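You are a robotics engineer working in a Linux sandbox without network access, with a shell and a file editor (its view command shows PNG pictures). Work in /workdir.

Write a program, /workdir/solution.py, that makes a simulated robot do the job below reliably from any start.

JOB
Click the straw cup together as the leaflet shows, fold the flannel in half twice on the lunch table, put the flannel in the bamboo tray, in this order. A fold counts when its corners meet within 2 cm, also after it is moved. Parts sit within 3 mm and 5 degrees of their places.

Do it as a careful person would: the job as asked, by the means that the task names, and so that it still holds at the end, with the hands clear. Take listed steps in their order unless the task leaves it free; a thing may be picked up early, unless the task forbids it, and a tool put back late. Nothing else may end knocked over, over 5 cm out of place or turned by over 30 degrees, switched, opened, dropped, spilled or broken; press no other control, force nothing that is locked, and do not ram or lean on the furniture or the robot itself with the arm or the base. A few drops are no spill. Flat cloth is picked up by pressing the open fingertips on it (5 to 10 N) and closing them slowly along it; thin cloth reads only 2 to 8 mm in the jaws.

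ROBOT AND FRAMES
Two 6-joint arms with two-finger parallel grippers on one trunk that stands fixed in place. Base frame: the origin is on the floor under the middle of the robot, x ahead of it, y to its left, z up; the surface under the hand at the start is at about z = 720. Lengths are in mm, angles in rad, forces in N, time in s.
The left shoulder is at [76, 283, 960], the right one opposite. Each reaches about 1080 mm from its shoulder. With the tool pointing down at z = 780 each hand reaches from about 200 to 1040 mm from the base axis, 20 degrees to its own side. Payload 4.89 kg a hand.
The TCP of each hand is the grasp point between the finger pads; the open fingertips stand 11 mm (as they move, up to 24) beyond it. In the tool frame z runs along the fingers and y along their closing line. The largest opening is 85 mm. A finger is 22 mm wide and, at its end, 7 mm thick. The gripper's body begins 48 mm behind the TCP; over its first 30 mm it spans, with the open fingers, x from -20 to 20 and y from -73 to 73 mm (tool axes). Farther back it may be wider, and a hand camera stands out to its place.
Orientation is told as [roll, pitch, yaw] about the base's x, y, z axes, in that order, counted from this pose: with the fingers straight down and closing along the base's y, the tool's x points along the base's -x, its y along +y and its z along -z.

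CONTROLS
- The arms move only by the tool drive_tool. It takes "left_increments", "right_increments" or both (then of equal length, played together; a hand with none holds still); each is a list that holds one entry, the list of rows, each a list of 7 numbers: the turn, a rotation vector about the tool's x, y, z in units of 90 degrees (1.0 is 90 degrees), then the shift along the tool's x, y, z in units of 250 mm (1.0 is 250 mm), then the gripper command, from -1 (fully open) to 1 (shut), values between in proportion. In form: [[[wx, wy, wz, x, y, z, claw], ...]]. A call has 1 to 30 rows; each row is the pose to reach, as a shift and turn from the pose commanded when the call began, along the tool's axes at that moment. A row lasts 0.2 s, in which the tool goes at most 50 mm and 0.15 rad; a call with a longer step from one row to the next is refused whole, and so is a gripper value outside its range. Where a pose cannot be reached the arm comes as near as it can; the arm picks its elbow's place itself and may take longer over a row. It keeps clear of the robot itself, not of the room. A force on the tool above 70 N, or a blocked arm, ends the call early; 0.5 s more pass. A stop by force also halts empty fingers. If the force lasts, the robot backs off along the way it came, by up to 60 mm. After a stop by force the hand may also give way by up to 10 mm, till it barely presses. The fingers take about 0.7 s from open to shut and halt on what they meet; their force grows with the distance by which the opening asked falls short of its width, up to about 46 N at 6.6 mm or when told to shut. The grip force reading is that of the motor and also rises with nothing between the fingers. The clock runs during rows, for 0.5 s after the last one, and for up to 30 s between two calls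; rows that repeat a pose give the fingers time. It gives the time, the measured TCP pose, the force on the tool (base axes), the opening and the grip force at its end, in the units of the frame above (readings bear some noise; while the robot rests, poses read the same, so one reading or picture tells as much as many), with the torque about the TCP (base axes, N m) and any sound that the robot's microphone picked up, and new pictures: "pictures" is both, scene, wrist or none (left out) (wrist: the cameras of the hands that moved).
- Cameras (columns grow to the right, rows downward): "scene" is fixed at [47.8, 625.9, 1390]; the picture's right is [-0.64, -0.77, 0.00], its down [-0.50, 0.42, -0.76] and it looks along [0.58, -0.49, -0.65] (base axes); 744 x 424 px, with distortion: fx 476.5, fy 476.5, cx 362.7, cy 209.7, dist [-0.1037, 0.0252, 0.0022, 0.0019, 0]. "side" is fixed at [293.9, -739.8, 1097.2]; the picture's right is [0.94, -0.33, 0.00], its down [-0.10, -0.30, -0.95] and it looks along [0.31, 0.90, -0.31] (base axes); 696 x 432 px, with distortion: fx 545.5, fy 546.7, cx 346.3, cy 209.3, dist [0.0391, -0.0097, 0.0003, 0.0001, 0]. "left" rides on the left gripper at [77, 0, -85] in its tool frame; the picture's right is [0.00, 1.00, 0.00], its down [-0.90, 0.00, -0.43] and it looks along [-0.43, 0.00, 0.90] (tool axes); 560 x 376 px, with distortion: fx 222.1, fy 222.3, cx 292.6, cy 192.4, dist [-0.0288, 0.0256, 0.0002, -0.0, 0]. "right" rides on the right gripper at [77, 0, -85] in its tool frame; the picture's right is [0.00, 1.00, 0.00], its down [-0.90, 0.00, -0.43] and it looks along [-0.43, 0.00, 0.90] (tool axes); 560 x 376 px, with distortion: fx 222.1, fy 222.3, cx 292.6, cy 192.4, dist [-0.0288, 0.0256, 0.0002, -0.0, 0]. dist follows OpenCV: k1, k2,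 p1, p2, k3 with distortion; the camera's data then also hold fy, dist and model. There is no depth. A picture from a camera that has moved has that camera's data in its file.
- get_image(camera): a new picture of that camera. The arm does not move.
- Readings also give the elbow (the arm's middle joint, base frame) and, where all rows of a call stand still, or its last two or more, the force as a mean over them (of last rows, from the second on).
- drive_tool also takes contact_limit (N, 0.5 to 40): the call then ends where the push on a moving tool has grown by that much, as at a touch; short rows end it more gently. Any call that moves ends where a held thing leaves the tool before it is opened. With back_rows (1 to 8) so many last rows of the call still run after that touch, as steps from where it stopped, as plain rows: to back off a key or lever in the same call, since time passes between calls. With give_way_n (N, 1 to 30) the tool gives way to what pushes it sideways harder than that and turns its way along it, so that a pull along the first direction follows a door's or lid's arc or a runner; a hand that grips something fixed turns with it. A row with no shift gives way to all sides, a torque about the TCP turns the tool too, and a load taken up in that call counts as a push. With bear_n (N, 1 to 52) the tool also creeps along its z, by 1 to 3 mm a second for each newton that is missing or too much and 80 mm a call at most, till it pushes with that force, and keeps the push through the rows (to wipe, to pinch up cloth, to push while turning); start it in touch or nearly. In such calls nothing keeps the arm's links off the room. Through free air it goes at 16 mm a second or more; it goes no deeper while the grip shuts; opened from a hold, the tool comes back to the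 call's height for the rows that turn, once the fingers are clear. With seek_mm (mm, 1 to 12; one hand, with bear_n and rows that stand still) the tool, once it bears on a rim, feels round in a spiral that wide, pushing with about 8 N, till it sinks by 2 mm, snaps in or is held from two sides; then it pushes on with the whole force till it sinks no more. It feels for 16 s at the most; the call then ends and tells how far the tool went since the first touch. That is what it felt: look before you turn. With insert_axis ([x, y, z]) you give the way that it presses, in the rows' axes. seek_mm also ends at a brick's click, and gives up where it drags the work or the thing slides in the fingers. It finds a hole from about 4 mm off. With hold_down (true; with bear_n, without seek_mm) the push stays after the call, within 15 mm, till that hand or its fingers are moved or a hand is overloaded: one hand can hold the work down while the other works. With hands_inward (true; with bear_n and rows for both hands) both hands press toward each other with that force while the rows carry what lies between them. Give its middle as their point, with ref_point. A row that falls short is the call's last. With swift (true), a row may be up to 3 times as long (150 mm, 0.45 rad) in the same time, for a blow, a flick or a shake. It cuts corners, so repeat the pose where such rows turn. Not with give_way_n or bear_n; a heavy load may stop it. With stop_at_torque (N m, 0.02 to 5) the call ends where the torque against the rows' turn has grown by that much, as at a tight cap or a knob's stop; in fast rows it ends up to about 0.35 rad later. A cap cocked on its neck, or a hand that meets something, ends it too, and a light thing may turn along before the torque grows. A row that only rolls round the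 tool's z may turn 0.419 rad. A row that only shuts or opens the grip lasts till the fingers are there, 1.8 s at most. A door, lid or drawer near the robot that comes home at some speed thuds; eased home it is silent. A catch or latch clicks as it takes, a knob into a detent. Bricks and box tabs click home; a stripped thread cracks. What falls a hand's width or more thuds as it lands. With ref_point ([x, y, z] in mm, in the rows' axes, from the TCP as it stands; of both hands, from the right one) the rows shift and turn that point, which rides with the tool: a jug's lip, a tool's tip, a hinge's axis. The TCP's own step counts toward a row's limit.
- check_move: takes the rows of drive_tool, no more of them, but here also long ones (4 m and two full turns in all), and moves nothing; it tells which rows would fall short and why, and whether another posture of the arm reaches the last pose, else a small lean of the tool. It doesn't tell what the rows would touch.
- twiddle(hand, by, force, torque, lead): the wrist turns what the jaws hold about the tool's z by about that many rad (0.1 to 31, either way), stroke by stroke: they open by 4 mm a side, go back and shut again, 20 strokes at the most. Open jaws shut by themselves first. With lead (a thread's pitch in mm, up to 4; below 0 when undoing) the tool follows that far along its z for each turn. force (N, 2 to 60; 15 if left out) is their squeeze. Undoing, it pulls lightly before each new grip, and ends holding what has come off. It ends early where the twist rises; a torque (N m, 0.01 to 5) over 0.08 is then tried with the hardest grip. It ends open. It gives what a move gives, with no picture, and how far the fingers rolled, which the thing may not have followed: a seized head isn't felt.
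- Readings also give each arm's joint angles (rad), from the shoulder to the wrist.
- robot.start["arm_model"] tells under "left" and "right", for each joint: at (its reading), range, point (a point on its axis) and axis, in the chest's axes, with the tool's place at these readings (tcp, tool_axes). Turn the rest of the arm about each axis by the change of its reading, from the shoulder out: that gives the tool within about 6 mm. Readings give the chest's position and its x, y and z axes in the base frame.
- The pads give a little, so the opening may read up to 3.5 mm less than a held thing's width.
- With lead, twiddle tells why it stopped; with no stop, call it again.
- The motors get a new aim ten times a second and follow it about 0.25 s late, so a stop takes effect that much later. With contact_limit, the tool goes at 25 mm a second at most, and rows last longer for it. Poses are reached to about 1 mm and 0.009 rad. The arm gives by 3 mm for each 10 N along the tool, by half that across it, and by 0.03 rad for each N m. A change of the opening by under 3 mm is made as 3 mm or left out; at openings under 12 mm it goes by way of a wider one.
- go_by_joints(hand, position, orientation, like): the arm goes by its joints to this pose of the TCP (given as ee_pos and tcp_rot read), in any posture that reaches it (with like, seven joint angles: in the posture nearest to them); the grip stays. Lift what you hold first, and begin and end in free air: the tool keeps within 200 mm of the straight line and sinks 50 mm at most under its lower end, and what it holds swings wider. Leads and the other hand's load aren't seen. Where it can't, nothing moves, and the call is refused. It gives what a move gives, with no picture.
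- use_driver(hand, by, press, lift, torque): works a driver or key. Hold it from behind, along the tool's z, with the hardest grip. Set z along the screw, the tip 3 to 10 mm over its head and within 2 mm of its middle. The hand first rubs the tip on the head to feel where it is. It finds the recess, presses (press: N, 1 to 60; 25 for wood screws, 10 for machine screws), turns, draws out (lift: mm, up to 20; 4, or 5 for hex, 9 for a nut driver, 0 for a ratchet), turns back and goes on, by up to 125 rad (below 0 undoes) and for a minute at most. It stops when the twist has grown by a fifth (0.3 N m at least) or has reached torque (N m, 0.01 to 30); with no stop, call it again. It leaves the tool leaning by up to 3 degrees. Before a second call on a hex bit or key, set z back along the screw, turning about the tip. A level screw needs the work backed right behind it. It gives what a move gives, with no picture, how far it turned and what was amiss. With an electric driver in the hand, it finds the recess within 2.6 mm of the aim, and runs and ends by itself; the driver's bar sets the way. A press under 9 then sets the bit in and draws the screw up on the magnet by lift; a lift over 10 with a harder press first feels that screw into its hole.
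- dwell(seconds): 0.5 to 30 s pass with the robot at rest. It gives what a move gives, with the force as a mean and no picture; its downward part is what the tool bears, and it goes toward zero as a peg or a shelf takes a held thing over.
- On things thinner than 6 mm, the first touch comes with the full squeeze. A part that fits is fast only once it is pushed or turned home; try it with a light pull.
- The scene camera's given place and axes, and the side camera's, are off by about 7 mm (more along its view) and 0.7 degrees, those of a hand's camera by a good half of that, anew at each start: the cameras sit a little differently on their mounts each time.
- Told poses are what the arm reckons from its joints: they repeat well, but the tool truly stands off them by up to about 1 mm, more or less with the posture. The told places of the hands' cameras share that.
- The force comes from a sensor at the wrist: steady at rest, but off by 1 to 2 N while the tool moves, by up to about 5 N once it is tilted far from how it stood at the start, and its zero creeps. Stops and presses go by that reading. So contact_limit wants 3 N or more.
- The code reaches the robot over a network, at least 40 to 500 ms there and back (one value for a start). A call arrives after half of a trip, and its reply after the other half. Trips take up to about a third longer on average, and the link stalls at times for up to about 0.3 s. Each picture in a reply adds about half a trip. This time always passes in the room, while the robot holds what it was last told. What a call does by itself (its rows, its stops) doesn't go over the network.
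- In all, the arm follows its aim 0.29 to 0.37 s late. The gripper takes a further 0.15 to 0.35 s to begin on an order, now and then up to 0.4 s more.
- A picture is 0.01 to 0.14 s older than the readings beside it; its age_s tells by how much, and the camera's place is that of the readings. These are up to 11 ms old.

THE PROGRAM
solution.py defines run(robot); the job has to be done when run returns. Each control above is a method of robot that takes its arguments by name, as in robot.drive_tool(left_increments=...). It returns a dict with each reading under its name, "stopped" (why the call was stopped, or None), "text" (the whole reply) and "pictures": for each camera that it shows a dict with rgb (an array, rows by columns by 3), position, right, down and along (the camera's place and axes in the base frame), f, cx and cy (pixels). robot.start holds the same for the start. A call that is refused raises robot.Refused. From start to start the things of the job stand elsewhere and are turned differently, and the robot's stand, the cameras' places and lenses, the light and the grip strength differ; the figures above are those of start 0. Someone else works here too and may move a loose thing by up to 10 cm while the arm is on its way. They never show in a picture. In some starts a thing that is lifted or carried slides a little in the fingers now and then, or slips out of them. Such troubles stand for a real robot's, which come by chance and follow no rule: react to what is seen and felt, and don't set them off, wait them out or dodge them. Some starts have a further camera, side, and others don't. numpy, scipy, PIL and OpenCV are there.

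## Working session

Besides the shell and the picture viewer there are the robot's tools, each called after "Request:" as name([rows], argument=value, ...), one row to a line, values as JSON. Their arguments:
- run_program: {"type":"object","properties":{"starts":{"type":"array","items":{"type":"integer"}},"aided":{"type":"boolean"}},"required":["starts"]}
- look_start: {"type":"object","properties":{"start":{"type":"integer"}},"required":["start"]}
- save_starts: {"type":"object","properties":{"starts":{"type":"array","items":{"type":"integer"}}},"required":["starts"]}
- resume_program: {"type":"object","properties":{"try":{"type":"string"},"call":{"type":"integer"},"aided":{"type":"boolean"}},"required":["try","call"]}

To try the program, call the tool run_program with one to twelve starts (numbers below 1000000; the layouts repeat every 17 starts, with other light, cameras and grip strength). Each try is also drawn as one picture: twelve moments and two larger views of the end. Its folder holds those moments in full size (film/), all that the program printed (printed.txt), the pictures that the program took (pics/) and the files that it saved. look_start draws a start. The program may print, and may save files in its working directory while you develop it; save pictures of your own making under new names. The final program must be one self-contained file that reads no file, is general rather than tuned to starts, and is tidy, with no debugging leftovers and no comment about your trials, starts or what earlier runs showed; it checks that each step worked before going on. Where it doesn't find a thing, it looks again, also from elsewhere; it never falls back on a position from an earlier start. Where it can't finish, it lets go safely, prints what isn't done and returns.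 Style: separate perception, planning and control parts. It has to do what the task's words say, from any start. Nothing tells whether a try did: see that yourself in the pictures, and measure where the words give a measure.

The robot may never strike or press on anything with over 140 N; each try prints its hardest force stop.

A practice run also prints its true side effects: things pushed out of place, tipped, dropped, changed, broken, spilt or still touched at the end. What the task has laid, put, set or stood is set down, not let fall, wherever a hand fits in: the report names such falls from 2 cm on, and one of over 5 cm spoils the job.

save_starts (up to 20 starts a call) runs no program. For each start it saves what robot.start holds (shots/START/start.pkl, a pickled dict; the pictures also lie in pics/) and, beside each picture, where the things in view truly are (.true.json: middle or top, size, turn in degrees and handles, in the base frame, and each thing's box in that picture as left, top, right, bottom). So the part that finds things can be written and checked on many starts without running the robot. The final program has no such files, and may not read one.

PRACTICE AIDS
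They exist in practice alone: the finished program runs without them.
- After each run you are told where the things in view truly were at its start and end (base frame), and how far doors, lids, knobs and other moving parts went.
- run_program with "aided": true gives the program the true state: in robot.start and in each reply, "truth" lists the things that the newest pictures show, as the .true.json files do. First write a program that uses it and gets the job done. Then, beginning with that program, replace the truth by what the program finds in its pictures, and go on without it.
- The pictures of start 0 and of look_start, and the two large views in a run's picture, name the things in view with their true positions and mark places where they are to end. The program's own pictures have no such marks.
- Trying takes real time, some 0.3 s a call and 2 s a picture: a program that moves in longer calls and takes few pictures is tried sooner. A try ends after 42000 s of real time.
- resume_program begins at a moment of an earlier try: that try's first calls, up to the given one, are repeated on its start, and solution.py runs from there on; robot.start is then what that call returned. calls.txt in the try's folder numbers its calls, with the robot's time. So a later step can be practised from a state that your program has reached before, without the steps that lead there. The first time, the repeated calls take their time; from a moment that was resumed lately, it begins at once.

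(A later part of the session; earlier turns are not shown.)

```bash
cd /workdir && cat src/e_plan.py src/f_clothplan.py src/g_control.py
```

```text
# ---------------------------------------------------------------------------
# Planning: where things are, and how the hand gets at them
# ---------------------------------------------------------------------------

Way = namedtuple('Way', 'place axes opening', defaults=(None, None, None))


class Scene:
    """What is known of the table."""

    def __init__(self):
        self.edge = None        # x of the table's near edge
        self.board = None
        self.stand = None       # foot of the straw's stand
        self.handles = 0.0      # heading of the holder's handles
        self.bodies = {}        # by kind, wherever they were last seen
        self.in_cup = []        # kinds that have been fitted

    def may_hold_a_part(self, place):
        return self.edge < place[0] < self.edge + 445 and abs(place[1]) < 850

    def level(self, points):
        """Height of the table or the board under these points."""
        local = (np.atleast_2d(points) - self.board.centre) @ turn(Z, self.board.heading)
        return BOARD_THICKNESS * (np.abs(local[:, :2]) < np.array(BOARD_SIDES) / 2 + 3).all(1)

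    def board_edge(self):
        corners = self.board.corners
        return np.vstack([np.linspace(a, b, 70) for a, b in zip(corners, np.roll(corners, -1, 0))])

    def obstacles(self, *without):
        points = [body.surface() for kind, body in self.bodies.items() if kind not in without]
        if HOLDER in self.bodies and HOLDER not in without:
            points += [handle_points(self.bodies[HOLDER], self.handles + a) for a in (-7, 0, 7)]
        if self.stand is not None:
            points.append([self.stand + 10 * towards(a) + STAND_TOP * Z for a in range(0, 360, 30)])
        return np.vstack(points)

    @property
    def cup_top(self):
        return max([HANDLE_TOP] + [kind.seat + kind.height for kind in self.in_cup])

    @property
    def cloth_line(self):
        """y of the middle of the free strip between the board and the tray."""
        return self.board.corners[:, 1].max() + 185


def attitude(axes, azimuth):
    """Tool axes as a lean (rotation vector) and a yaw within half a turn of the azimuth."""
    lean = unit(np.cross(-Z, axes[:, 2])) * np.radians(angle_between(-Z, axes[:, 2]))
    upright = Rotation.from_rotvec(-lean).as_matrix() @ axes
    return lean, azimuth + wrap(heading(-upright[:, 0]) - azimuth)


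def nearest_yaw(closing_line, wanted):
    """The yaw nearest to the wanted one at which the fingers close along a line."""
    return wanted + wrap(heading(closing_line) - 90 - wanted, 180)


def camera_above(place, height, yaw=0.0, lean=0.0):
    axes = leaned(pointing_down(yaw), towards(yaw), lean)
    return Way(at(place, height) - axes @ CAMERA_PLACE, axes)


def clearance(scene, obstacles, place, axes, gap):
    """Room around the hand; room above the table or the board counts fourfold."""
    boxes = hand_boxes(gap)
    local = (obstacles - place) @ axes
    outside = np.maximum(boxes[:, None, 0] - local, local - boxes[:, None, 1])
    around = np.linalg.norm(outside.clip(0), axis=2) + outside.max(2).clip(max=0)
    corners = place + box_corners(boxes).reshape(-1, 3) @ axes.T
    return min(around.min(), 4 * (corners[:, 2] - scene.level(corners)).min())


def passing_height(obstacles, start, end, below, radius=55):
    """Lowest level for the TCP between two places, for a hand or load that reaches so far below it."""
    way = at(end, 0) - at(start, 0)
    offsets = (obstacles - start) * [1, 1, 0]
    off = np.linalg.norm(offsets - np.outer((offsets @ way / max(way @ way, 1)).clip(0, 1), way), axis=1)
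    needed = obstacles[:, 2] + np.select([off < radius + 10, off < 125], [below + 12, -35], -1e3)
    return max(needed.max(), below + 22)


def grasps_from_the_top(body):
    kind = body.kind
    swing = turn(np.cross(Z, body.axis), body.tilt)
    place = body.point(kind.grip_at + finger_reach(kind.grip_width) + (2 if kind is BAND and body.tilt > 5 else 0))
    return [Way(place, swing @ pointing_down(yaw), kind.opening) for yaw in range(-180, 180, 5)]


def grasps_from_the_side(scene, body):
    """Across a lying part, with the wrist leaned toward its top end."""
    kind = body.kind
    spot, top_end = body.point(kind.grip_at + 10), heading(body.axis)
    grasps = []
    for lean, flip, skew, play in product((22, 32), (180, 0), (0, -10, 10), (18, 11)):
        axes = leaned(pointing_down(top_end + flip + skew), towards(top_end + skew), lean)
        lowest = scene.level(spot)[0] + 2 + 11 * np.sin(np.radians(lean))
        depth = min(10, spot[2] - lowest) / np.cos(np.radians(lean))
        grasps.append(Way(spot + axes[:, 2] * (depth - finger_reach(kind.grip_width)), axes, kind.grip_width + play))
    return grasps


def plan_grasp(scene, body, base, wanted_yaw):
    """The grasp with most room for the fingers, on the way in too, that lies nearest to the wanted yaw."""
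    kind, azimuth = body.kind, heading(body.foot - base)
    obstacles = scene.obstacles(kind)
    if body.surface()[:, 2].min() < BOARD_THICKNESS / 2:
        obstacles = np.vstack([obstacles, scene.board_edge()])
    obstacles = obstacles[np.argsort(np.linalg.norm(obstacles - body.middle, axis=1))[:4000]]
    if kind is HOLDER:
        grasps = [g for g in grasps_from_the_top(body) if abs(g.axes[:, 1] @ towards(scene.handles)) < .2]
    else:
        grasps = grasps_from_the_side(scene, body) if body.lying else grasps_from_the_top(body)

    def merit(grasp):
        room = min(clearance(scene, obstacles, grasp.place - grasp.axes[:, 2] * back, grasp.axes, gap)
                   for back, gap in ((0, kind.grip_width), (0, grasp.opening), (25, grasp.opening), (50, grasp.opening)))
        askew = abs(grasp.axes[:, 1] @ (towards(scene.handles) if kind is HOLDER else body.axis))
        return min(room, 5 if body.lying else 12) - 15 * askew - .004 * abs(attitude(grasp.axes, azimuth)[1] - wanted_yaw)

    return max((g for g in grasps if abs(attitude(g.axes, azimuth)[1] - azimuth) < 160), key=merit)


def fitting_attitudes(scene, held, base):
    """Tool axes that hold the part upright over the cup, the best first."""
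    cup, kind = scene.bodies[HOLDER].foot, held.kind
    azimuth, obstacles = heading(cup - base), scene.obstacles(kind)
    axis = pointing_down(0) @ held.axis
    upright = turn(np.cross(axis, Z), angle_between(axis, Z)) @ pointing_down(0)

    def merit(axes):
        place = at(cup, kind.seat) - axes @ held.foot
        room = min(clearance(scene, obstacles, place, axes, gap) for gap in (kind.grip_width, kind.opening))
        wrist_inward = -axes[:, 2] @ towards(azimuth + 180)
        return min(room, 12) - 6 * abs(wrist_inward) - .02 * abs(attitude(axes, azimuth)[1] - azimuth)

    options = [turn(Z, yaw) @ upright for yaw in range(0, 360, 15)]
    return sorted((a for a in options if abs(attitude(a, azimuth)[1] - azimuth) < 150), key=merit, reverse=True)


def assembly_spot(scene):
    """A free place near the table's edge, to the right of the board, where the cup is out of the way."""
    obstacles = scene.obstacles(HOLDER)
    right_end = scene.board.corners[:, 1].min()
    spots = [np.array([scene.edge + ahead, right_end - aside, 0]) for ahead in (100, 85) for aside in (60, 90, 120, 30)]
    return max(spots, key=lambda spot: min(np.linalg.norm((obstacles - spot)[:, :2], axis=1).min(), 105))


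# ---------------------------------------------------------------------------
# Planning: the flannel
# ---------------------------------------------------------------------------

def fingertips_at(place, axes, gap, side=None):
    """The pose that puts the middle of the fingertips, or the pad of the finger on one side, at a place."""
    if side is not None:
        place = place - axes[:, 1] * np.sign(axes[:, 1] @ side) * gap / 2
    return Way(place - axes[:, 2] * finger_reach(gap), axes)


@dataclass
class Pinch:
    """Open fingers set on the cloth; they close about the spot, or toward the finger on one side."""
    spot: np.ndarray
    axes: np.ndarray
    opening: float
    side: np.ndarray = None

    def pose(self, z, gap):
        return fingertips_at(at(self.spot, z), self.axes, gap, self.side)

    def height(self, tcp):
        """z of the fingertips for a place of the open hand."""
        return tcp[2] - self.pose(0, self.opening).place[2]

    def closing(self, z, steps=6):
        """Rows that shut the fingers, which lag by a row, with their tips kept on one level."""
        asked = list(np.linspace(self.opening, 14, steps + 1)[1:]) + [0, 0]
        actual = [self.opening] + asked[:steps - 1] + [12, 8]
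        return [self.pose(z + .05 * i, gap)._replace(opening=order) for i, (order, gap) in enumerate(zip(asked, actual))]


class Scoop(Pinch):
    """The finger on one side pins the packet, while the other slides under its edge along the table."""

    def pose(self, z, gap, pinned=None):
        rise = (z if pinned is None else pinned) + .5
        lean = min(30, np.degrees(np.arcsin(np.clip(rise / (gap + 7), 0, 1))))
        return fingertips_at(at(self.spot, z), leaned(self.axes, -self.side, lean), gap, self.side)

    def closing(self, z, steps=None):
        asked = [74, 64, 54, 46, 38, 32, 26, 20, 14, 0, 0]
        return [self.pose(z, gap)._replace(opening=order) for order, gap in zip(asked, [self.opening] + asked[:8] + [16, 16])]


def corner_pinch(tip, centre, side, base):
    """Along the corner's diagonal, so that it points outward when the cloth is laid; side is 1 for the left hand."""
    inward = unit(tip.inward + unit(centre - tip.place))
    yaw = heading(inward) + 90 * side
    if abs(wrap(yaw - heading(tip.place - base))) > 155:
        yaw += 180
    return Pinch(tip.place + 42 * inward, pointing_down(yaw), 60)


def laying_ways(scene, y, side):
    """One hand's way to lower the hanging cloth past the table's edge and draw it flat onto the top.

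    side is 1 for the left hand and -1 for the right one.
    """
    course = ((-20, 330, 90, 0), (-20, 210, 90, 0), (75, 180, 80, 0), (195, 100, 65, 0),
              (280, 65, 50, 0), (340, 58, 45, 0), (328, 34, 45, 8))
    return [Way(np.array([scene.edge + ahead, y - side * slack, z]), pointing_down(-side * yaw))
            for ahead, z, yaw, slack in course]


def middle_pinches(corners):
    """For the left and the right hand: the ends of the line that halves the flat cloth."""
    near_left, near_right, far_right, far_left = corners
    leftward = unit(near_left - near_right)
    return [Pinch(near + unit(far - near) * 147 - side * 39 * leftward,
                  pointing_down(nearest_yaw(np.cross(Z, leftward), -90 * side)), 76)
            for near, far, side in ((near_left, far_left, 1), (near_right, far_right, -1))]


def first_fold_ways(scene, offset, axes, hanging_lean):
    """One hand's way to hang the halved cloth past the table's edge and draw it onto the top, fold first."""
    course = ((5, 160, hanging_lean), (5, 80, hanging_lean), (45, 70, hanging_lean), (100, 65, min(hanging_lean, 60)),
              (185, 33, 30), (210, 30, 30))
    return [fingertips_at(np.array([scene.edge + ahead, scene.cloth_line, z]) + offset, leaned(axes, X, lean), 10)
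            for ahead, z, lean in course]


def second_fold(corners):
    """The pinch at the strip's right end, the way over to its left end, and the way out of the cloth."""
    near_left, near_right, far_right, far_left = corners
    leftward = unit(near_left - near_right)
    inward = np.cross(leftward, Z)
    upright = pointing_down(nearest_yaw(leftward, 0))
    pinch = Pinch(near_right + 53 * leftward + 50 * inward, leaned(upright, leftward, -7), 60, leftward)
    end = near_left - (53 - SECOND_FOLD_OVERSHOOT) * leftward + 50 * inward
    over = []
    for t in np.linspace(0, 1, 9)[1:]:
        place = pinch.spot + (end - pinch.spot) * (1 - np.cos(np.pi * t)) / 2
        axes = leaned(upright, leftward, -7 + 67 * min(1, 1.3 * t))
        over.append(fingertips_at(at(place, 30 - 8 * t + 53 * np.sin(np.pi * t)), axes, 10, leftward))
    out = [fingertips_at(at(end, 22 + .05 * i), axes, gap, leftward)._replace(opening=order)
           for i, (order, gap) in enumerate(zip((14, 30, 45, 60, 75, 75, 75), (10, 14, 30, 45, 60, 75, 75)))]
    out += [fingertips_at(at(end + away * leftward, z), axes, 75, leftward) for away, z in ((29, 32), (73, 52), (73, 122))]
    return pinch, over, out


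def corner_scoop(patch, open_corner):
    """The scoop along the packet's diagonal at the corner where the flannel's four corners meet."""
    corner = min(patch.corners(), key=lambda c: distance(c, open_corner))
    outward = towards(heading(corner - patch.centre) + wrap(patch.heading + 45 - heading(corner - patch.centre), 90))
    return Scoop(corner - 74 * outward, pointing_down(nearest_yaw(outward, 0)), WIDE_OPEN - 1, -outward)


def lies_in(patch, tray):
    return np.abs((patch.border - tray.centre) @ turn(Z, tray.heading))[:, :2].max() < TRAY_SIDE / 2 + 3


def drag_to_tray(scoop, axes, z, packet_centre, tray):
    """The way that draws the packet, corner first, along a diagonal into the tray; and the way out of it."""
    start, facing = at(scoop.spot, 0), heading(-scoop.side)
    course = heading(tray.centre - packet_centre)
    arrival = course + wrap(tray.heading + 45 - course, 90)
    end = at(tray.centre, 0) + turn(Z, arrival - facing) @ (start - packet_centre)
    lead = distance(start, end) / 2.5
    knots = np.array([start, start + lead * towards((course + facing) / 2), end - lead * towards(arrival), end])
    drag = []
    for t in np.linspace(0, 1, 11)[1:]:
        place = np.array([(1 - t) ** 3, 3 * (1 - t) ** 2 * t, 3 * (1 - t) * t ** 2, t ** 3]) @ knots
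        spin = turn(Z, wrap(arrival - facing) * min(1, 1.25 * t))
        drag.append(fingertips_at(at(place, z + (35 if t < .85 else 25)), spin @ axes, 16, spin @ scoop.side))
    drag.append(fingertips_at(at(end, z + 9), spin @ axes, 16, spin @ scoop.side))
    out = [fingertips_at(at(end, z + 9 + rise), spin @ axes, gap, spin @ scoop.side)._replace(opening=order)
           for order, gap, rise in zip((14, 28, 42, 56, 70, 70, 70, 70), (16, 16, 28, 42, 56, 70, 70, 70),
                                       (0, .05, .1, .15, .2, .25, .3, 50))]
    return drag, out, end + 74 * towards(arrival)


# ---------------------------------------------------------------------------
# Control
# ---------------------------------------------------------------------------

class Arm:
    """One arm: its readings, the pose last commanded, and its simple moves."""

    def __init__(self, rig, side):
        self.rig, self.side, self.camera = rig, side, Camera()
        self.base = at(rig.robot.start['arm_model'][side]['point'][0], 0)
        self.aim = Way(self.tcp, self.tool_axes, WIDE_OPEN)

    def reading(self, name):
        return np.array(self.rig.readings[f'{self.side}_{name}'], float)

    @property
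    def tcp(self):
        return self.reading('ee_pos') - self.rig.table_height * Z

    @property
    def tool_axes(self):
        return Rotation.from_euler('xyz', self.reading('tcp_rot')).as_matrix() @ pointing_down(0)

    @property
    def gap(self):
        return float(self.reading('finger_gap'))

    @property
    def force(self):
        return self.reading('contact_force')

    @property
    def yaw(self):
        return attitude(self.aim.axes, heading(self.aim.place - self.base))[1]

    def take_pose_as_aim(self):
        self.aim = Way(self.tcp, self.tool_axes, self.aim.opening)

    def row(self, way):
        turning = Rotation.from_matrix(self.aim.axes.T @ way.axes).as_rotvec() / (np.pi / 2)
        shift = (way.place - self.aim.place) @ self.aim.axes / 250
        return [float(v) for v in (*turning, *shift, np.clip(1 - 2 * way.opening / WIDE_OPEN, -1, 1))]

    def between(self, start, end, count):
        """Poses from one to another, turning the way that the wrist's last joint allows."""
        (lean, yaw), (last_lean, last_yaw) = (attitude(w.axes, heading(w.place - self.base)) for w in (start, end))
        return [Way(start.place + t * (end.place - start.place),
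                    Rotation.from_rotvec(lean + t * (last_lean - lean)).as_matrix()
                    @ pointing_down(yaw + t * (last_yaw - yaw)), end.opening)
                for t in np.arange(1, count + 1) / count]

    def rows_needed(self, start, end, step):
        axes = [start.axes] + [way.axes for way in self.between(start, end, 6)]
        turning = 6 * max(Rotation.from_matrix(a.T @ b).magnitude() for a, b in zip(axes, axes[1:]))
        return max(1, int(np.ceil(max(np.linalg.norm(end.place - start.place) / step, turning / .135))))

    def can_reach(self, *ways):
        rows, start = [], self.aim
        for way in ways:
            way = way._replace(opening=self.aim.opening)
            rows += [self.row(w) for w in self.between(start, way, 4)]
            start = way
        return 'short' not in self.rig.robot.check_move(**{f'{self.side}_increments': [rows]})['text']

    def go(self, *ways, **options):
        return self.rig.drive({self: ways}, **options)

    def look(self, *ways, **options):
        """Move, come to rest and take a picture."""
        self.go(*(ways or [Way()]), hold=2, pictures='wrist', **options)
        return View(self.rig.pictures[self.side], self.camera, self.rig.table_height,
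                    self.tcp, self.tool_axes, self.gap)

    def over_to(self, way, level=TRAVEL_LEVEL):
        """The ways that rise to a level, cross, and come down to a pose."""
        level = max(level, min(self.aim.place[2], way.place[2]))
        return [Way(at(self.aim.place, max(level, self.aim.place[2]))),
                Way(at(way.place, max(level, way.place[2])), way.axes, way.opening), way]

    def shift(self, by, **options):
        return self.go(Way(self.aim.place + by), **options)

    def touch(self, place, force, step=4):
        """Move toward a place; tells whether something was met on the way."""
        return self.go(Way(place), step=step, contact_limit=force)

    def centre(self, point, target):
        """Bring a point of the tool frame exactly above a target."""
        for _ in range(3):
            error = (target - self.tcp - self.tool_axes @ point) * [1, 1, 0]
            if np.linalg.norm(error) < .25:
                break
            self.shift(error, hold=1)

    def press(self, force, resting, until):
        """Push down, by steps, till the force has grown this much or a condition holds; then ease off."""
        start = self.tcp[2]
        for share in (.5, .8, 1, 1, 1):
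            missing = share * force - (self.force[2] - resting)
            if until() or start - self.tcp[2] > 9 or (share == 1 and missing < 2):
                break
            self.shift(-GIVE * abs(self.aim.axes[2, 2]).clip(.5) * max(missing, 2) * Z, step=3, hold=1)
        for _ in range(3):
            if self.force[2] - resting > 4:
                self.shift(GIVE * (self.force[2] - resting) * Z)

    def feel_for_hole(self):
        self.go(Way(), hold=2, bear_n=12, seek_mm=4, insert_axis=[float(v) for v in -Z @ self.aim.axes])
        self.shift(Z * GIVE * max(self.force[2], 0))
        self.take_pose_as_aim()

    def let_go(self):
        """Set down whatever the fingers hold, open them and rise."""
        if self.aim.opening == WIDE_OPEN and self.tcp[2] > TRAVEL_LEVEL:
            return
        self.take_pose_as_aim()
        if self.aim.opening < self.gap - 1.5 or self.aim.opening == HOLDER.grip_width - 1:
            self.touch(at(self.aim.place, 28), 5)
        self.go(Way(opening=min(self.gap + 24, WIDE_OPEN)), hold=2, lenient=True)
        self.go(Way(at(self.aim.place, max(self.aim.place[2], TRAVEL_LEVEL))), step=25, lenient=True)


class Rig:
    """The robot: plays ways as rows, for one arm or both together."""

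    def __init__(self, robot):
        self.robot, self.readings, self.pictures = robot, robot.start, {}
        self.table_height, self.clicks = TABLE_HEIGHT, 0
        self.left, self.right = Arm(self, 'left'), Arm(self, 'right')

    def set_table_level(self, z):
        self.table_height += z
        for arm in (self.left, self.right):
            arm.aim = arm.aim._replace(place=arm.aim.place - z * Z)

    def drive(self, paths, step=45, hold=0, pictures=None, lenient=False, **options):
        """Tells whether the move was stopped; a stop that the options do not ask for is a Trouble."""
        poses = {arm: [arm.aim] for arm in paths}
        for ways in zip(*paths.values()):
            ends = {arm: Way(*(old if new is None else new for old, new in zip(poses[arm][-1], way)))
                    for arm, way in zip(paths, ways)}
            count = max(arm.rows_needed(poses[arm][-1], ends[arm], step) for arm in paths)
            for arm in paths:
                poses[arm] += arm.between(poses[arm][-1], ends[arm], count)
        poses = {arm: rows[1:] + rows[-1:] * hold for arm, rows in poses.items()}
        while any(poses.values()):
            count = min(self._rows_for_a_call(arm, rows) for arm, rows in poses.items())
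            now = {arm: rows[:count] for arm, rows in poses.items()}
            poses = {arm: rows[count:] for arm, rows in poses.items()}
            wanted = {'pictures': pictures} if pictures and not any(poses.values()) else {}
            stopped = self._play(now, **options, **wanted)
            if stopped and not (options or lenient):
                raise Trouble(f'a move was stopped: {stopped}')
            if stopped:
                return True
        return False

    @staticmethod
    def _rows_for_a_call(arm, rows):
        turned = [Rotation.from_matrix(arm.aim.axes.T @ way.axes).magnitude() for way in rows[:30]]
        return next((i for i, angle in enumerate(turned) if angle > 2.9), len(turned))

    def _play(self, poses, **options):
        rows = {f'{arm.side}_increments': [[arm.row(way) for way in ways]] for arm, ways in poses.items()}
        try:
            reply = self.robot.drive_tool(**rows, **options)
        except self.robot.Refused as refusal:
            raise Trouble(f'a move was refused: {refusal}') from refusal
        self.readings, self.pictures = reply, reply.get('pictures', {})
        self.clicks += any(sound in str(reply.get('heard', '')) for sound in ('snap', 'click'))
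        for arm, ways in poses.items():
            arm.aim = ways[-1]
            adrift = np.linalg.norm(arm.force) < 2.5 and np.linalg.norm(arm.tcp - arm.aim.place) > 2
            if reply['stopped'] or adrift or f'{arm.side} hand out of reach' in reply['text']:
                arm.take_pose_as_aim()
        return reply['stopped']


def persist(rig, step, tries):
    """Run a step till it ends without a Trouble; after each one, the hands let go."""
    for remaining in reversed(range(tries)):
        try:
            return step()
        except Trouble:
            for arm in (rig.left, rig.right):
                arm.let_go()
            if not remaining:
                raise
```

```bash
cd /workdir && cat src/h_cup.py
```

```text
# ---------------------------------------------------------------------------
# The job: the cup
# ---------------------------------------------------------------------------

class CupJob:
    """The right hand moves the holder off the flannel's strip of table and builds the cup in it."""

    LOOKOUTS = ((600, -210, 0, 0), (600, -210, 0, 25), (520, -480, 0, 15), (650, -50, 30, 10), (600, -350, -70, 10))
    MATE = {LINER: HOLDER, BAND: LINER, LID: LINER, STRAW: LID, MOUTHPIECE: STRAW, COVER: LID}

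    def __init__(self, rig, scene):
        self.rig, self.arm, self.scene = rig, rig.right, scene
        self.spot = None
        self.ruled_out = {kind: [] for kind in (HOLDER,) + PARTS}

    @property
    def cup(self):
        return self.scene.bodies[HOLDER].foot

    # Finding things

    def overviews(self):
        """Ever more pictures from high up."""
        views = []
        for x, y, yaw, lean in self.LOOKOUTS:
            way = Way(np.array([x, y, 335.0]), leaned(pointing_down(yaw), towards(yaw), lean), self.arm.aim.opening)
            views.append(self.arm.look(*self.arm.over_to(way)))
            yield views

    def search(self, kind, views):
        return search(kind, views, lambda place: self.scene.may_hold_a_part(place)
                      and all(distance(place, other) > 20 for other in self.ruled_out[kind]))

    def search_widely(self, kind):
        for views in self.overviews():
            body = self.search(kind, views[-1:])
            if body:
                return body
        raise Trouble(f'the {kind.name} is nowhere to be seen')

    def survey(self):
        """Find the table's edge, the parts and the board; then gauge the table's height and the camera."""
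        scene = self.scene
        for views in self.overviews():
            scene.edge = scene.edge or find_table_edge(views[-1])
            if scene.edge and len(views) > 1:
                found = {kind: scene.bodies.get(kind) or self.search(kind, views[-2:]) for kind in self.ruled_out}
                scene.bodies = {kind: body for kind, body in found.items() if body}
                if len(scene.bodies) > 3:
                    middle = np.median([body.foot for body in scene.bodies.values()], 0)
                    scene.board = find_rectangle(views, BOARD_SIDES, at(middle, BOARD_THICKNESS), 130)
                if scene.board and len(scene.bodies) == len(found):
                    break
        if not scene.board or HOLDER not in scene.bodies:
            raise Trouble('the holder or the board with the parts is nowhere to be seen')
        self.spot = assembly_spot(scene)
        self.gauge_table()
        self.gauge_camera()
        straw = scene.bodies.get(STRAW)
        if straw and straw.tilt < 20:
            scene.stand = at(straw.point(STAND_TOP - BOARD_THICKNESS), 0)

    def gauge_table(self):
        arm = self.arm
        arm.go(*arm.over_to(Way(at(self.spot, 50), pointing_down(0), 14)))
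        if not arm.touch(at(self.spot, 0), 4):
            raise Trouble('the table is not where it was seen')
        level = arm.tcp[2] - finger_reach(arm.gap)
        if abs(level) > 2.5:
            self.rig.set_table_level(level)

    def gauge_camera(self):
        """Views from three sides tell how the camera sits on the hand, and just where the parts are."""
        arm, scene = self.arm, self.scene
        middle = np.mean([body.foot for body in scene.bodies.values()], 0)
        views = [arm.look(*arm.over_to(camera_above(middle, 275, heading(middle - arm.base) + yaw, 10)
                                       ._replace(opening=WIDE_OPEN), 185))
                 for yaw in (-90, 0, 90)]
        guesses = [Guess(body, (15, 15, 5), (8, 8, 8)) for body in scene.bodies.values()]
        bodies = fit([settled(body) for body in fit(guesses, views, calibrate=True)], views, (2, 1.2), calibrate=True)
        scene.bodies = {body.kind: body for body in bodies}
        scene.handles = handle_heading(scene.bodies[HOLDER], views)

    def look_closely(self, kind):
        """Find a loose part in two pictures from just above it; where it has gone, follow it."""
        arm, scene = self.arm, self.scene
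        for _ in range(4):
            if kind not in scene.bodies:
                scene.bodies[kind] = self.search_widely(kind)
            body = scene.bodies[kind]
            grasp = plan_grasp(scene, body, arm.base, arm.yaw)
            axes = pointing_down(attitude(grasp.axes, heading(body.foot - arm.base))[1])
            aside = body.middle - axes @ CAMERA_PLACE
            obstacles = scene.obstacles()
            level = passing_height(obstacles, aside, body.middle, 30)
            crossing = max(level, passing_height(obstacles, arm.aim.place, aside, 45))
            views = [arm.look(*arm.over_to(Way(at(aside, level), axes, max(kind.opening, 60)), crossing)),
                     arm.look(Way(at(body.middle, level)))]
            found = search(kind, views, lambda place: distance(place, body.middle) < 130, body)
            if found is None:
                self.ruled_out[kind] = self.ruled_out[kind][-1:] + [scene.bodies.pop(kind).middle]
                continue
            scene.bodies[kind], = fit([settled(found)], views, (2, 1.2))
            if kind is HOLDER:
                scene.handles = handle_heading(found, views)
            if distance(found.middle, body.middle) < 25:
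                self.ruled_out[kind] = []
                return scene.bodies[kind]
        raise Trouble(f'the {kind.name} cannot be found from near by')

    def place_cup(self, place):
        for kind in [HOLDER] + self.scene.in_cup:
            self.scene.bodies[kind] = Body(kind, at(place, kind.seat), Z)

    def sight_cup(self, kind, axes_for_cup, below):
        """Find a part of the cup with the camera right above it; gives the picture.

        The hand or its load reaches so far below the TCP.
        """
        arm, scene = self.arm, self.scene
        lowest = kind.grip_at - 2 if kind is STRAW else kind.hidden
        for _ in range(3):
            axes = axes_for_cup()
            obstacles = scene.obstacles()
            place = self.cup - axes @ CAMERA_PLACE
            level = max(scene.cup_top + 18 + below, passing_height(obstacles, place, self.cup, below + 6))
            crossing = max(level, passing_height(obstacles, arm.aim.place, place, below + 6))
            view = arm.look(*arm.over_to(Way(at(place, level), axes), crossing), step=30)
            body, = fit([Guess(scene.bodies[kind], (8, 8, 0), lowest=lowest)], [view], (4, 2, 1.2))
            if agreement(body, [view], lowest) > .3 and distance(body.foot, self.cup) < 5:
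                self.place_cup(body.foot)
                return view
            holder = search(HOLDER, [view], lambda p: distance(p, self.cup) < 140) or self.search_widely(HOLDER)
            if distance(holder.foot, self.cup) > 15:
                scene.handles = handle_heading(holder, [view])
            self.place_cup(holder.foot)
        raise Trouble(f'the {kind.name} is not to be seen in the cup')

    def check_cup(self, kind):
        self.arm.go(Way(opening=WIDE_OPEN))
        self.sight_cup(kind, lambda: pointing_down(self.arm.yaw), 24)

    # Handling things

    def reach_for(self, kind):
        """Bring the open fingers round a loose part; gives the part and the grasp."""
        arm, scene = self.arm, self.scene
        for _ in range(3):
            body = self.look_closely(kind)
            grasp = plan_grasp(scene, body, arm.base, arm.yaw)
            depth = 2 * kind.radius if body.lying else kind.height - kind.grip_at + 6
            above = grasp.place - grasp.axes[:, 2] * depth
            level = passing_height(scene.obstacles(), above, above, 30) + 60 * body.lying
            arm.go(*arm.over_to(grasp._replace(place=above), level), step=30)
            if not arm.touch(grasp.place, 6, step=5):
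                view = arm.look()
                seen, = fit([Guess(body, (3, 3, 0))], [view], (4, 2, 1.2))
                if distance(seen.foot, body.foot) < 3 and agreement(seen, [view]) > .3:
                    return body, grasp
            arm.go(Way(above), Way(at(above, max(level, above[2]))), step=25)
        raise Trouble(f'the {kind.name} does not stay where it is seen')

    def holds(self, kind):
        return abs(self.arm.gap - kind.grip_width) < 3

    def move_holder(self):
        """Carry the empty holder, low and lightly held, to the assembly spot."""
        arm, scene = self.arm, self.scene
        for _ in range(3):
            holder, grasp = self.reach_for(HOLDER)
            arm.go(Way(opening=HOLDER.grip_width + 6), hold=2, lenient=True)
            arm.go(Way(opening=HOLDER.grip_width - 1), hold=2, lenient=True)
            self.spot, obstacles, below = assembly_spot(scene), scene.obstacles(HOLDER), grasp.place[2] - holder.foot[2]
            corner = np.array([self.spot[0], holder.foot[1], 0])
            level = max(passing_height(obstacles, a, b, below) for a, b in ((holder.foot, corner), (corner, self.spot)))
            lengthwise = pointing_down(nearest_yaw(X, arm.yaw))
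            arm.go(Way(at(holder.foot, level)), Way(at(corner, level)), Way(axes=lengthwise), Way(at(self.spot, level)),
                   Way(at(self.spot, below + 6)), step=35)
            arm.touch(at(self.spot, below - 1), 4, step=3)
            arm.go(Way(opening=WIDE_OPEN), lenient=True)
            scene.bodies[HOLDER], scene.handles = Body(HOLDER, self.spot, Z), 90.0
            if distance(self.look_closely(HOLDER).foot, self.spot) < 60:
                return
        raise Trouble('the holder cannot be carried aside')

    def pick_up(self, kind):
        """Gives the part in the tool frame, and the grasp."""
        arm = self.arm
        body, grasp = self.reach_for(kind)
        arm.go(Way(opening=0), hold=1, lenient=True)
        if not self.holds(kind):
            raise Trouble(f'the {kind.name} is not between the fingers')
        held = body.seen_from(arm.tcp, arm.tool_axes)
        axis = unit(held.axis * [1, 0, 1])
        return Body(kind, held.point(kind.grip_at) * [1, 0, 1] - axis * kind.grip_at, axis), grasp

    def bring_over_cup(self, held):
        """Carry the part to the cup and look at both; gives the part in the tool frame anew."""
        arm, scene, kind = self.arm, self.scene, held.kind
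        below = held.foot[2]
        if angle_between(held.axis, -Z) < 30:
            view = self.sight_cup(self.MATE[kind], lambda: fitting_attitudes(scene, held, arm.base)[0], below)
        else:
            level = scene.cup_top + 70 + kind.grip_at
            arm.go(Way(at(arm.aim.place, level)), step=25)
            for axes in fitting_attitudes(scene, held, arm.base):
                ways = [Way(at(self.cup, z) - axes @ held.foot, axes) for z in (level - kind.grip_at, kind.seat - 8)]
                if arm.can_reach(*ways):
                    break
            else:
                raise Trouble(f'the arm cannot hold the {kind.name} upright over the cup')
            view = arm.look(ways[0], step=30)
        if not self.holds(kind):
            raise Trouble(f'the {kind.name} has slipped out of the fingers')
        guess = Guess(held.carried(view.tcp, view.tool_axes), (1, .15, 2), (.2, 2, 0), view.tool_axes,
                      pivot=kind.grip_at + 5, lowest=0)
        return fit([guess], [view], (4, 2, 1.2))[0].seen_from(view.tcp, view.tool_axes)

    def lower_into_cup(self, held):
        """Tells whether the part went past the rim that it enters."""
        arm, kind = self.arm, held.kind
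        axis = arm.aim.axes @ held.axis
        axes = turn(np.cross(axis, Z), angle_between(axis, Z)) @ arm.aim.axes
        offset = -axes @ held.foot

        def entered():
            return (arm.tcp + arm.tool_axes @ held.foot)[2] < (kind.entry + kind.seat) / 2

        arm.go(Way(at(self.cup + offset, arm.aim.place[2]), axes), Way(at(self.cup, self.scene.cup_top + 16) + offset),
               step=25)
        if not arm.touch(at(self.cup, kind.entry + 3) + offset, 5, step=5):
            arm.centre(held.foot, self.cup)
            if not arm.touch(at(arm.aim.place, kind.seat - 10 + offset[2]), 9, step=4):
                raise Trouble(f'the {kind.name} met nothing where the cup should be')
        if not entered():
            arm.feel_for_hole()
            if entered():
                arm.touch(at(arm.aim.place, kind.seat - 10 + offset[2]), 9, step=4)
        if not self.holds(kind):
            raise Trouble(f'the {kind.name} has slipped out of the fingers')
        return entered()

    def press_from_above(self, kind, done):
        """Push a part that sits loosely in the cup home with the fingertips on its top."""
        arm = self.arm
        rim = max(r for r, h in kind.section if h == kind.height)
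        gap = 2 * rim - 9 if rim > 20 else 0
        top = kind.seat + kind.height + finger_reach(gap)
        arm.go(*arm.over_to(Way(at(self.cup, top + 22), pointing_down(nearest_yaw(towards(self.scene.handles + 90), 0)),
                                gap), top + 60), hold=1)
        resting = arm.force[2]
        if not arm.touch(at(self.cup, top - 6), 6):
            raise Trouble(f'the {kind.name} is not on the cup')
        arm.press(PRESS_FORCE, resting, done)
        standing_out = arm.tcp[2] - top
        arm.shift(40 * Z)
        if standing_out > 3 and not done():
            raise Trouble(f'the {kind.name} does not go home')

    def add(self, kind):
        """Fit the next part."""
        arm, scene, clicks = self.arm, self.scene, self.rig.clicks

        def clicked():
            return self.rig.clicks > clicks

        if kind not in scene.in_cup:
            if kind not in scene.bodies or scene.bodies[kind].lying:
                self.check_cup(self.MATE[kind])
            held, grasp = self.pick_up(kind)
            loose = scene.bodies.pop(kind)
            try:
                for remaining in (2, 1, 0):
                    held = self.bring_over_cup(held)
                    resting = arm.force[2]
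                    if self.lower_into_cup(held):
                        break
                    arm.shift(25 * Z, step=15)
                    if not remaining:
                        raise Trouble(f'the {kind.name} catches on the rim')
            except Trouble:
                self.put_back(loose, grasp)
                raise
            upright = angle_between(held.axis, -Z) < 30
            arm.press(PRESS_FORCE if upright else 14, resting, clicked)
            scene.in_cup.append(kind)
            self.place_cup(self.cup)
            arm.go(Way(opening=kind.opening), hold=1, lenient=True)
            away = -arm.aim.axes[:, 2] * (kind.height - kind.grip_at + 15 if upright else kind.radius + 25)
            arm.go(Way(arm.aim.place + away), Way(arm.aim.place + away + (0 if upright else 80) * Z), step=20)
            if clicked() or upright and not kind.clicks:
                return
        self.press_from_above(kind, clicked)

    def put_back(self, loose, grasp):
        """After a mishap: take a part that is still held back to above its old place."""
        arm = self.arm
        if self.holds(loose.kind):
            lift = STAND_TOP + 5 if loose.kind is STRAW else 15
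            level = self.scene.cup_top + loose.kind.grip_at + 50
            arm.go(*arm.over_to(Way(grasp.place + lift * Z, grasp.axes), level), step=30, lenient=True)
        if self.holds(loose.kind) or distance(arm.tcp, loose.middle) < 40:
            self.scene.bodies[loose.kind] = loose

    def assemble(self):
        for kind in PARTS:
            persist(self.rig, lambda: self.add(kind), 4)
        self.check_cup(COVER)
```

```bash
cd /workdir && cat src/i_flannel.py src/j_run.py tmp/dbg.py tmp/cuponly.py tmp/build.py
```

```text
# ---------------------------------------------------------------------------
# The job: the flannel
# ---------------------------------------------------------------------------

class FlannelJob:
    """Both hands spread the flannel and fold it once; the left one folds it again and takes it to the tray."""

    def __init__(self, rig, scene):
        self.rig, self.scene, self.left, self.right = rig, scene, rig.left, rig.right
        self.sides = {rig.left: 1, rig.right: -1}
        self.patch = None           # the flannel as last seen
        self.open_corner = None     # where its four corners lie once it is folded

    def spot(self, ahead, aside=0.0, z=0.0):
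        """A place counted from the table's edge and the middle of the free strip."""
        return np.array([self.scene.edge + ahead, self.scene.cloth_line + aside, z])

    def park(self, arm):
        side = self.sides[arm]
        if side * (arm.aim.place[1] - self.scene.cloth_line) < 290 or arm.aim.place[2] < TRAVEL_LEVEL:
            arm.go(*arm.over_to(Way(self.spot(200, side * 320, 250), pointing_down(0), WIDE_OPEN)))

    def look_down(self, arm, place, height):
        self.park(self.right if arm is self.left else self.left)
        offset = at(place, 0) - arm.base
        place = arm.base + unit(offset) * min(np.linalg.norm(offset), 770)
        return arm.look(*arm.over_to(camera_above(place, height, 0, 10)._replace(opening=WIDE_OPEN), 150))

    def observe(self, arm, near, level=3.0, height=400.0):
        """Find the whole flannel, from above; level is how high its outline lies."""
        for shift in (0, 0, 0, 200 * Y, -400 * Y):
            patch = find_flannel(self.look_down(arm, near + shift, height), self.scene.edge, level)
            if patch and patch.whole:
                self.patch = patch
                return patch
            near, height = patch.centre if patch else near + shift, min(height + 35, 470)
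        raise Trouble('the flannel is not to be seen as a whole')

    def pinch(self, pinches, force=10.0):
        """Set the open fingers on the cloth and close them along it."""
        drive, level = self.rig.drive, {}
        drive({arm: arm.over_to(p.pose(28, p.opening)._replace(opening=p.opening), 130) for arm, p in pinches.items()})
        for arm, p in pinches.items():
            if not arm.touch(p.pose(-6, p.opening).place, 3.5):
                raise Trouble('the fingers met nothing where the flannel should be')
            level[arm] = p.height(arm.tcp) - GIVE * force
        drive({arm: [p.pose(level[arm] + .5, p.opening), p.pose(level[arm], p.opening)] + p.closing(level[arm])
               for arm, p in pinches.items()}, hold=1, lenient=True)
        drive({arm: [p.pose(28, 10)] for arm, p in pinches.items()}, step=15)
        self.check_hold(*pinches)

    @staticmethod
    def check_hold(*arms):
        if min(arm.gap for arm in arms) < 1.5:
            raise Trouble('the flannel is not between the fingers')

    def release(self, arms, opening):
        """Open the fingers where they are, and draw them back out of the cloth."""
        self.rig.drive({arm: [Way(arm.aim.place + i * Z, None, opening) for i in range(4)]
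                        + [Way(arm.aim.place - 30 * arm.aim.axes[:, 2] + 5 * Z),
                           Way(arm.aim.place - 30 * arm.aim.axes[:, 2] + 60 * Z, pointing_down(arm.yaw))]
                        for arm in arms})

    def slide(self, start, goal, spin=0.0):
        """Push the cloth over the table under the open fingertips."""
        arm = self.left
        arm.go(*arm.over_to(Way(at(start, 75), pointing_down(70), WIDE_OPEN)))
        if not arm.touch(at(start, 8), 4):
            raise Trouble('the fingers met nothing where the flannel should be')
        z = arm.tcp[2] - 1.5
        arm.go(Way(at(start, z)), Way(at(goal, z), pointing_down(70 + spin)), Way(at(goal, z + 4)), step=20)
        arm.shift(50 * Z)

    def corners_to_lift(self):
        """Two neighbouring corners, the right one first, after bringing them within reach of both hands."""
        goal = self.spot(180, -15)
        for remaining in (2, 1, 0):
            pairs = self.patch.corner_pairs()
            if not pairs:
                raise Trouble('the flannel shows no two corners')
            right, left = sorted(pairs[0], key=lambda tip: tip.place[1])
            askew = heading(left.place - right.place) - 90
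            if not remaining or abs(askew) < 50 and distance(self.patch.centre, goal) < 90:
                return right, left
            self.slide(self.patch.centre, goal, np.clip(-askew, -45, 45))
            self.observe(self.left, goal + 25 * X, height=360)

    def lay_out(self):
        """Lift the flannel by two corners, let it hang out and draw it flat onto the table."""
        drive = self.rig.drive
        tips = self.corners_to_lift()
        self.park(self.left)
        for arm, tip in zip((self.right, self.left), tips):
            self.pinch({arm: corner_pinch(tip, self.patch.centre, self.sides[arm], arm.base)}, 9)
        drive({arm: [Way(at(arm.aim.place, 160)), Way(self.spot(155, side * 95, 350), pointing_down(-70 * side))]
               for arm, side in self.sides.items()}, step=35)
        drive({arm: [Way(self.spot(155, side * 165, 350))] for arm, side in self.sides.items()},
              step=3, contact_limit=3)
        self.check_hold(*self.sides)
        drive({arm: laying_ways(self.scene, arm.tcp[1] - 3 * side, side) for arm, side in self.sides.items()}, step=28)
        self.release(self.sides, 30)

    def spread(self):
        self.observe(self.left, self.patch.centre if self.patch else self.spot(250, 140))
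        self.lay_out()
        patch = self.observe(self.right, self.spot(245))
        if patch.area < .92 * CLOTH_SIDE ** 2 or np.abs(patch.sides() - CLOTH_SIDE).max() > 25:
            raise Trouble('the flannel does not lie flat')

    def fold_once(self):
        """Lift the flannel by its middle line, so that the halves hang together, and lay it down."""
        drive, corners = self.rig.drive, self.patch.corners()
        self.pinch(dict(zip(self.sides, middle_pinches(corners))))
        straighten = turn(Z, 90 - heading(corners[0] - corners[1]))
        middle = (self.left.aim.place + self.right.aim.place) / 2
        ways = {arm: first_fold_ways(self.scene, straighten @ (arm.aim.place - middle) * [1, 1, 0],
                                     straighten @ arm.aim.axes, HANGING_LEAN[arm.side]) for arm in self.sides}
        drive({arm: [Way(at(arm.aim.place, 170)), w[0]] for arm, w in ways.items()}, step=25, hold=3)
        self.check_hold(*self.sides)
        drive({arm: w[1:3] for arm, w in ways.items()}, step=15)
        drive({arm: w[3:] for arm, w in ways.items()}, step=20)
        self.check_hold(*self.sides)
        self.release(self.sides, 36)
        near, right, far, left = self.observe(self.right, self.spot(165), 7, 330).sides()
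        if max(abs(near - CLOTH_SIDE), abs(far - CLOTH_SIDE)) > 30 or max(abs(right - 143), abs(left - 143)) > 25:
            raise Trouble('the halves of the flannel do not lie on each other')

    def fold_again(self):
        """Carry the strip's right end over onto its left end."""
        arm, corners = self.left, self.patch.corners()
        pinch, over, out = second_fold(corners)
        self.park(self.right)
        self.pinch({arm: pinch}, 11)
        arm.go(*over, step=20)
        self.check_hold(arm)
        arm.go(*out, step=20)
        self.open_corner = corners[0]
        packet = self.observe(arm, (corners[0] + corners[2]) / 2 + 70 * Y, 12, 300)
        if np.abs(packet.sides() - 152).max() > 30:
            raise Trouble('the quarters of the flannel do not lie on each other')

    def fold(self):
        persist(self.rig, self.spread, 4)
        self.fold_once()
        self.fold_again()

    def find_tray(self):
        near = self.spot(235, 350, TRAY_RIM)
        for shift, height in ((0, 400), (-60 * X, 440), (80 * Y + 60 * X, 440)):
            view = self.look_down(self.left, near + shift, height)
            tray = find_rectangle([view], (TRAY_SIDE,) * 2, near, 180)
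            if tray:
                return tray
        raise Trouble('the tray is nowhere to be seen')

    def scoop_up(self, scoop):
        """Clamp all four layers near the open corner; gives the height of the packet's top."""
        arm = self.left
        arm.go(*arm.over_to(scoop.pose(38, scoop.opening, 18)._replace(opening=scoop.opening), 130))
        if not arm.touch(arm.aim.place - 30 * Z, 4):
            raise Trouble('the fingers met nothing where the flannel should be')
        top = 38 + arm.tcp[2] - scoop.pose(38, scoop.opening, 18).place[2] - 1.5
        arm.go(*scoop.closing(top), hold=1, lenient=True)
        self.check_hold(arm)
        return top

    def put_in_tray(self):
        """Draw the packet by its open corner, so that the layers cannot shift there, into the tray."""
        arm = self.left
        tray = self.find_tray()
        for _ in range(3):
            packet = self.observe(arm, self.patch.centre, 12, 300)
            if lies_in(packet, tray):
                return
            scoop = corner_scoop(packet, self.open_corner)
            top = self.scoop_up(scoop)
            carrying = leaned(arm.aim.axes, scoop.side, 40)
            drag, out, self.open_corner = drag_to_tray(scoop, carrying, top, packet.centre, tray)
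            arm.go(Way(arm.aim.place + 10 * Z), fingertips_at(at(scoop.spot, top + 25), carrying, 16, scoop.side),
                   step=10)
            arm.go(*drag, step=22)
            arm.go(*out, step=20)
            self.patch.centre = at(tray.centre, 0)
            tray = self.find_tray()
        raise Trouble('the flannel does not come to lie in the tray')


# ---------------------------------------------------------------------------
# The whole job
# ---------------------------------------------------------------------------

def run(robot):
    rig, scene = Rig(robot), Scene()
    cup, flannel = CupJob(rig, scene), FlannelJob(rig, scene)
    steps = (('find the things', cup.survey, 2, True),
             ('clear the holder out of the way', cup.move_holder, 3, True),
             ('click the cup together', cup.assemble, 1, False),
             ('fold the flannel twice', flannel.fold, 2, True),
             ('put the flannel in the tray', flannel.put_in_tray, 2, True))
    rig.left.go(*rig.left.over_to(Way(np.array([560.0, 330, 335]), pointing_down(0), WIDE_OPEN)), lenient=True)
    for index, (name, step, tries, needed_later) in enumerate(steps):
        try:
            persist(rig, step, tries)
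        except Trouble as trouble:
            print(f'Not done: {name} ({trouble}).')
            if needed_later:
                for later in steps[index + 1:]:
                    print(f'Not done: {later[0]}.')
                return


# ======== debugging tail ========
import time as _time, builtins as _b, traceback as _tb
np.set_printoptions(precision=1, suppress=True, linewidth=250)
_T = {}; _T0 = _time.time(); _RIG = []
_TN = dict(holder='holder', liner='liner', band='band', lid='lid', straw='blue', mouthpiece='mouth', cover='green')
def log(*a):
    with open('log.txt', 'a') as f: _b.print(*a, file=f)
def _truth(n):
    return next((t for k, t in _T.items() if n in k), None)
def _l(v, d=1): return np.round(np.asarray(v, float), d).tolist()
def _fmt(x):
    if isinstance(x, Kind): return x.name
    if isinstance(x, Body):
        t = _truth(_TN[x.kind.name]); s = f'{x.kind.name} mid {_l(x.middle)} ax {_l(x.axis, 3)}'
        if t and np.linalg.norm(x.foot) > 250:
            s += f" ERR {_l(x.point(36 if x.kind is HOLDER else x.kind.height / 2) - np.array(t['centre']) + 720 * Z)} tilt {x.tilt:.0f}/{t['tilt']}"
        return s
    if isinstance(x, Way): return f'Way({_l(x.place)} yaw {attitude(x.axes, 0)[1]:.0f} lean {angle_between(-Z, x.axes[:, 2]):.0f})'
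    if isinstance(x, Patch): return f'Patch(whole {x.whole} area {x.area / 292 ** 2:.3f} c {_l(x.centre[:2], 0)} hd {x.heading:.1f} sides {_l(x.sides(), 0)} rag {x.raggedness():.0f} corners {_l(x.corners()[:, :2], 0)})'
    if isinstance(x, Rectangle): return f'Rect({_l(x.centre)} {x.heading})'
    if isinstance(x, Tip): return f'Tip({_l(x.place[:2], 0)} {heading(x.inward):.0f} f{x.fault:.0f})'
    if isinstance(x, (tuple, list)): return '(' + ', '.join(_fmt(y) for y in x) + ')'
    if isinstance(x, np.ndarray): return str(_l(x))
    if isinstance(x, float): return f'{x:.2f}'
    if isinstance(x, Arm): return x.side
    if isinstance(x, (int, bool, str, type(None), np.bool_)): return str(x)
    return '.'
def _cloth(tag):
    t = _truth('flannel')
    if t:
        C = np.array(t['own_corners']); log(f'   CLOTH {tag}', _l(C - 720 * Z, 0), 'open', t['lies_open'], 'top', t['top_z'] - 720, 'c', t['centre'][:2], 'max', round(max(distance(a, b) for a in C for b in C)))
def _trace(owner, name, after=None):
    f = owner[name] if isinstance(owner, dict) else getattr(owner, name)
    def g(*a, **k):
        if not isinstance(owner, dict): log(f'>> {name}', *(_fmt(x) for x in a[1:]))
        try: r = f(*a, **k)
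        except Trouble as e:
            log(f'!! {name}: {e}'); raise
        if r is not None or isinstance(owner, dict): log(f'<< {name}', _fmt(a[0]) if isinstance(owner, dict) else '', _fmt(r))
        if after: after(a, r)
        return r
    if isinstance(owner, dict): owner[name] = g
    else: setattr(owner, name, g)
_play = Rig._play
def _play2(s, poses, **o):
    r = _play(s, poses, **o); R = s.readings
    for t in R.get('truth', []): _T[t['name']] = t
    extra = ' | '.join(l for l in R['text'].split('\n') if not any(k in l.split(':')[0] for k in ('time_s', 'ee_pos', 'tcp_rot', 'contact_force', 'mean force', 'ft_torque', 'finger_gap', 'grip_force', 'joint angles', 'elbow', 'joints allow', 'chest', 'stops so far', 'stopped')))
    for a, w in poses.items():
        log(f"   {R['time_s']} {a.side[0]} n{len(w)} {_l(w[-1].place)} > {_l(a.tcp)} y{a.yaw:.0f} l{angle_between(-Z, a.tool_axes[:, 2]):.0f} F{_l(a.force)} g{a.gap}/{R[a.side + '_grip_force']}", *o.values(), (r or '')[:75], extra)
    return r
Rig._play = _play2
def _parts(a, r):
    for n, k in _TN.items():
        t = _truth(k)
        if t: log('   TRUE', n, _l(np.array(t['centre']) - 720 * Z, 0), t['yaw'], t['tilt'], _l(np.array(t['foot_top_z']) - 720, 0))
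def _one(a, r):
    k = a[1].kind if isinstance(a[1], Body) else a[1]; arm = a[0].arm
    if isinstance(r, Body): log('   HELD', _fmt(r.carried(arm.tcp, arm.tool_axes)))
    else: log('   SEEN', _fmt(a[0].scene.bodies[k]))
def _surveyed(a, r):
    s = a[0].scene; t = _truth('lunch'); log('   EDGE', s.edge, t and s.edge - t['top'][0], 'board', _fmt(s.board), _truth('board') and _truth('board')['centre'], 'mount', _l(a[0].arm.camera.mount * [1, 1, 1, 57, 57, 57], 2), 'table', a[0].rig.table_height)
    for b in s.bodies.values(): log('   SEEN', _fmt(b))
_ag = agreement
def _ag2(b, views, lowest=None):
    import sys
    r = _ag(b, views, lowest)
    if sys._getframe(1).f_code.co_name in ('sight_cup', 'reach_for'): log(f'   AGREE {r:.2f}', _fmt(b))
    return r
agreement = _ag2
for _n in ('search', 'find_flannel', 'find_rectangle'): _trace(globals(), _n)
_trace(CupJob, 'survey', _surveyed); _trace(CupJob, 'bring_over_cup', _one); _trace(CupJob, 'assemble', _parts); _trace(CupJob, 'sight_cup', _one)
for _n in ('look_closely', 'reach_for', 'move_holder', 'pick_up', 'lower_into_cup', 'press_from_above', 'add', 'put_back', 'search_widely'): _trace(CupJob, _n)
for _n in ('let_go', 'feel_for_hole', 'press'): _trace(Arm, _n)
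_trace(FlannelJob, 'observe', lambda a, r: _cloth('seen'))
for _n in ('corners_to_lift', 'spread', 'fold_once', 'fold_again', 'put_in_tray', 'scoop_up', 'pinch'): _trace(FlannelJob, _n)
_trace(FlannelJob, 'find_tray', lambda a, r: log('   TRUE tray', _truth('bamboo') and (_truth('bamboo')['centre'], _truth('bamboo')['yaw'] % 90)))
_run = run
def run(robot):
    for t in robot.start.get('truth', []): _T[t['name']] = t
    try: _MAIN(robot)
    except Exception: log(_tb.format_exc()); raise
    finally: log('REAL', round(_time.time() - _T0))
_MAIN = _run
FlannelJob.fold = lambda s: None
FlannelJob.put_in_tray = lambda s: None
import glob,sys
src=''.join(open(f).read() for f in sorted(glob.glob('/workdir/src/[a-y]_*.py')))
for extra in sys.argv[1:]: src+=open(f'/workdir/tmp/{extra}.py').read()
open('/workdir/solution.py','w').write(src); compile(src,'solution.py','exec'); print(len(src.split('\n')),'lines')
```

```bash
cd /workdir && python3 tmp/build.py dbg cuponly
```

```text
1765 lines
```

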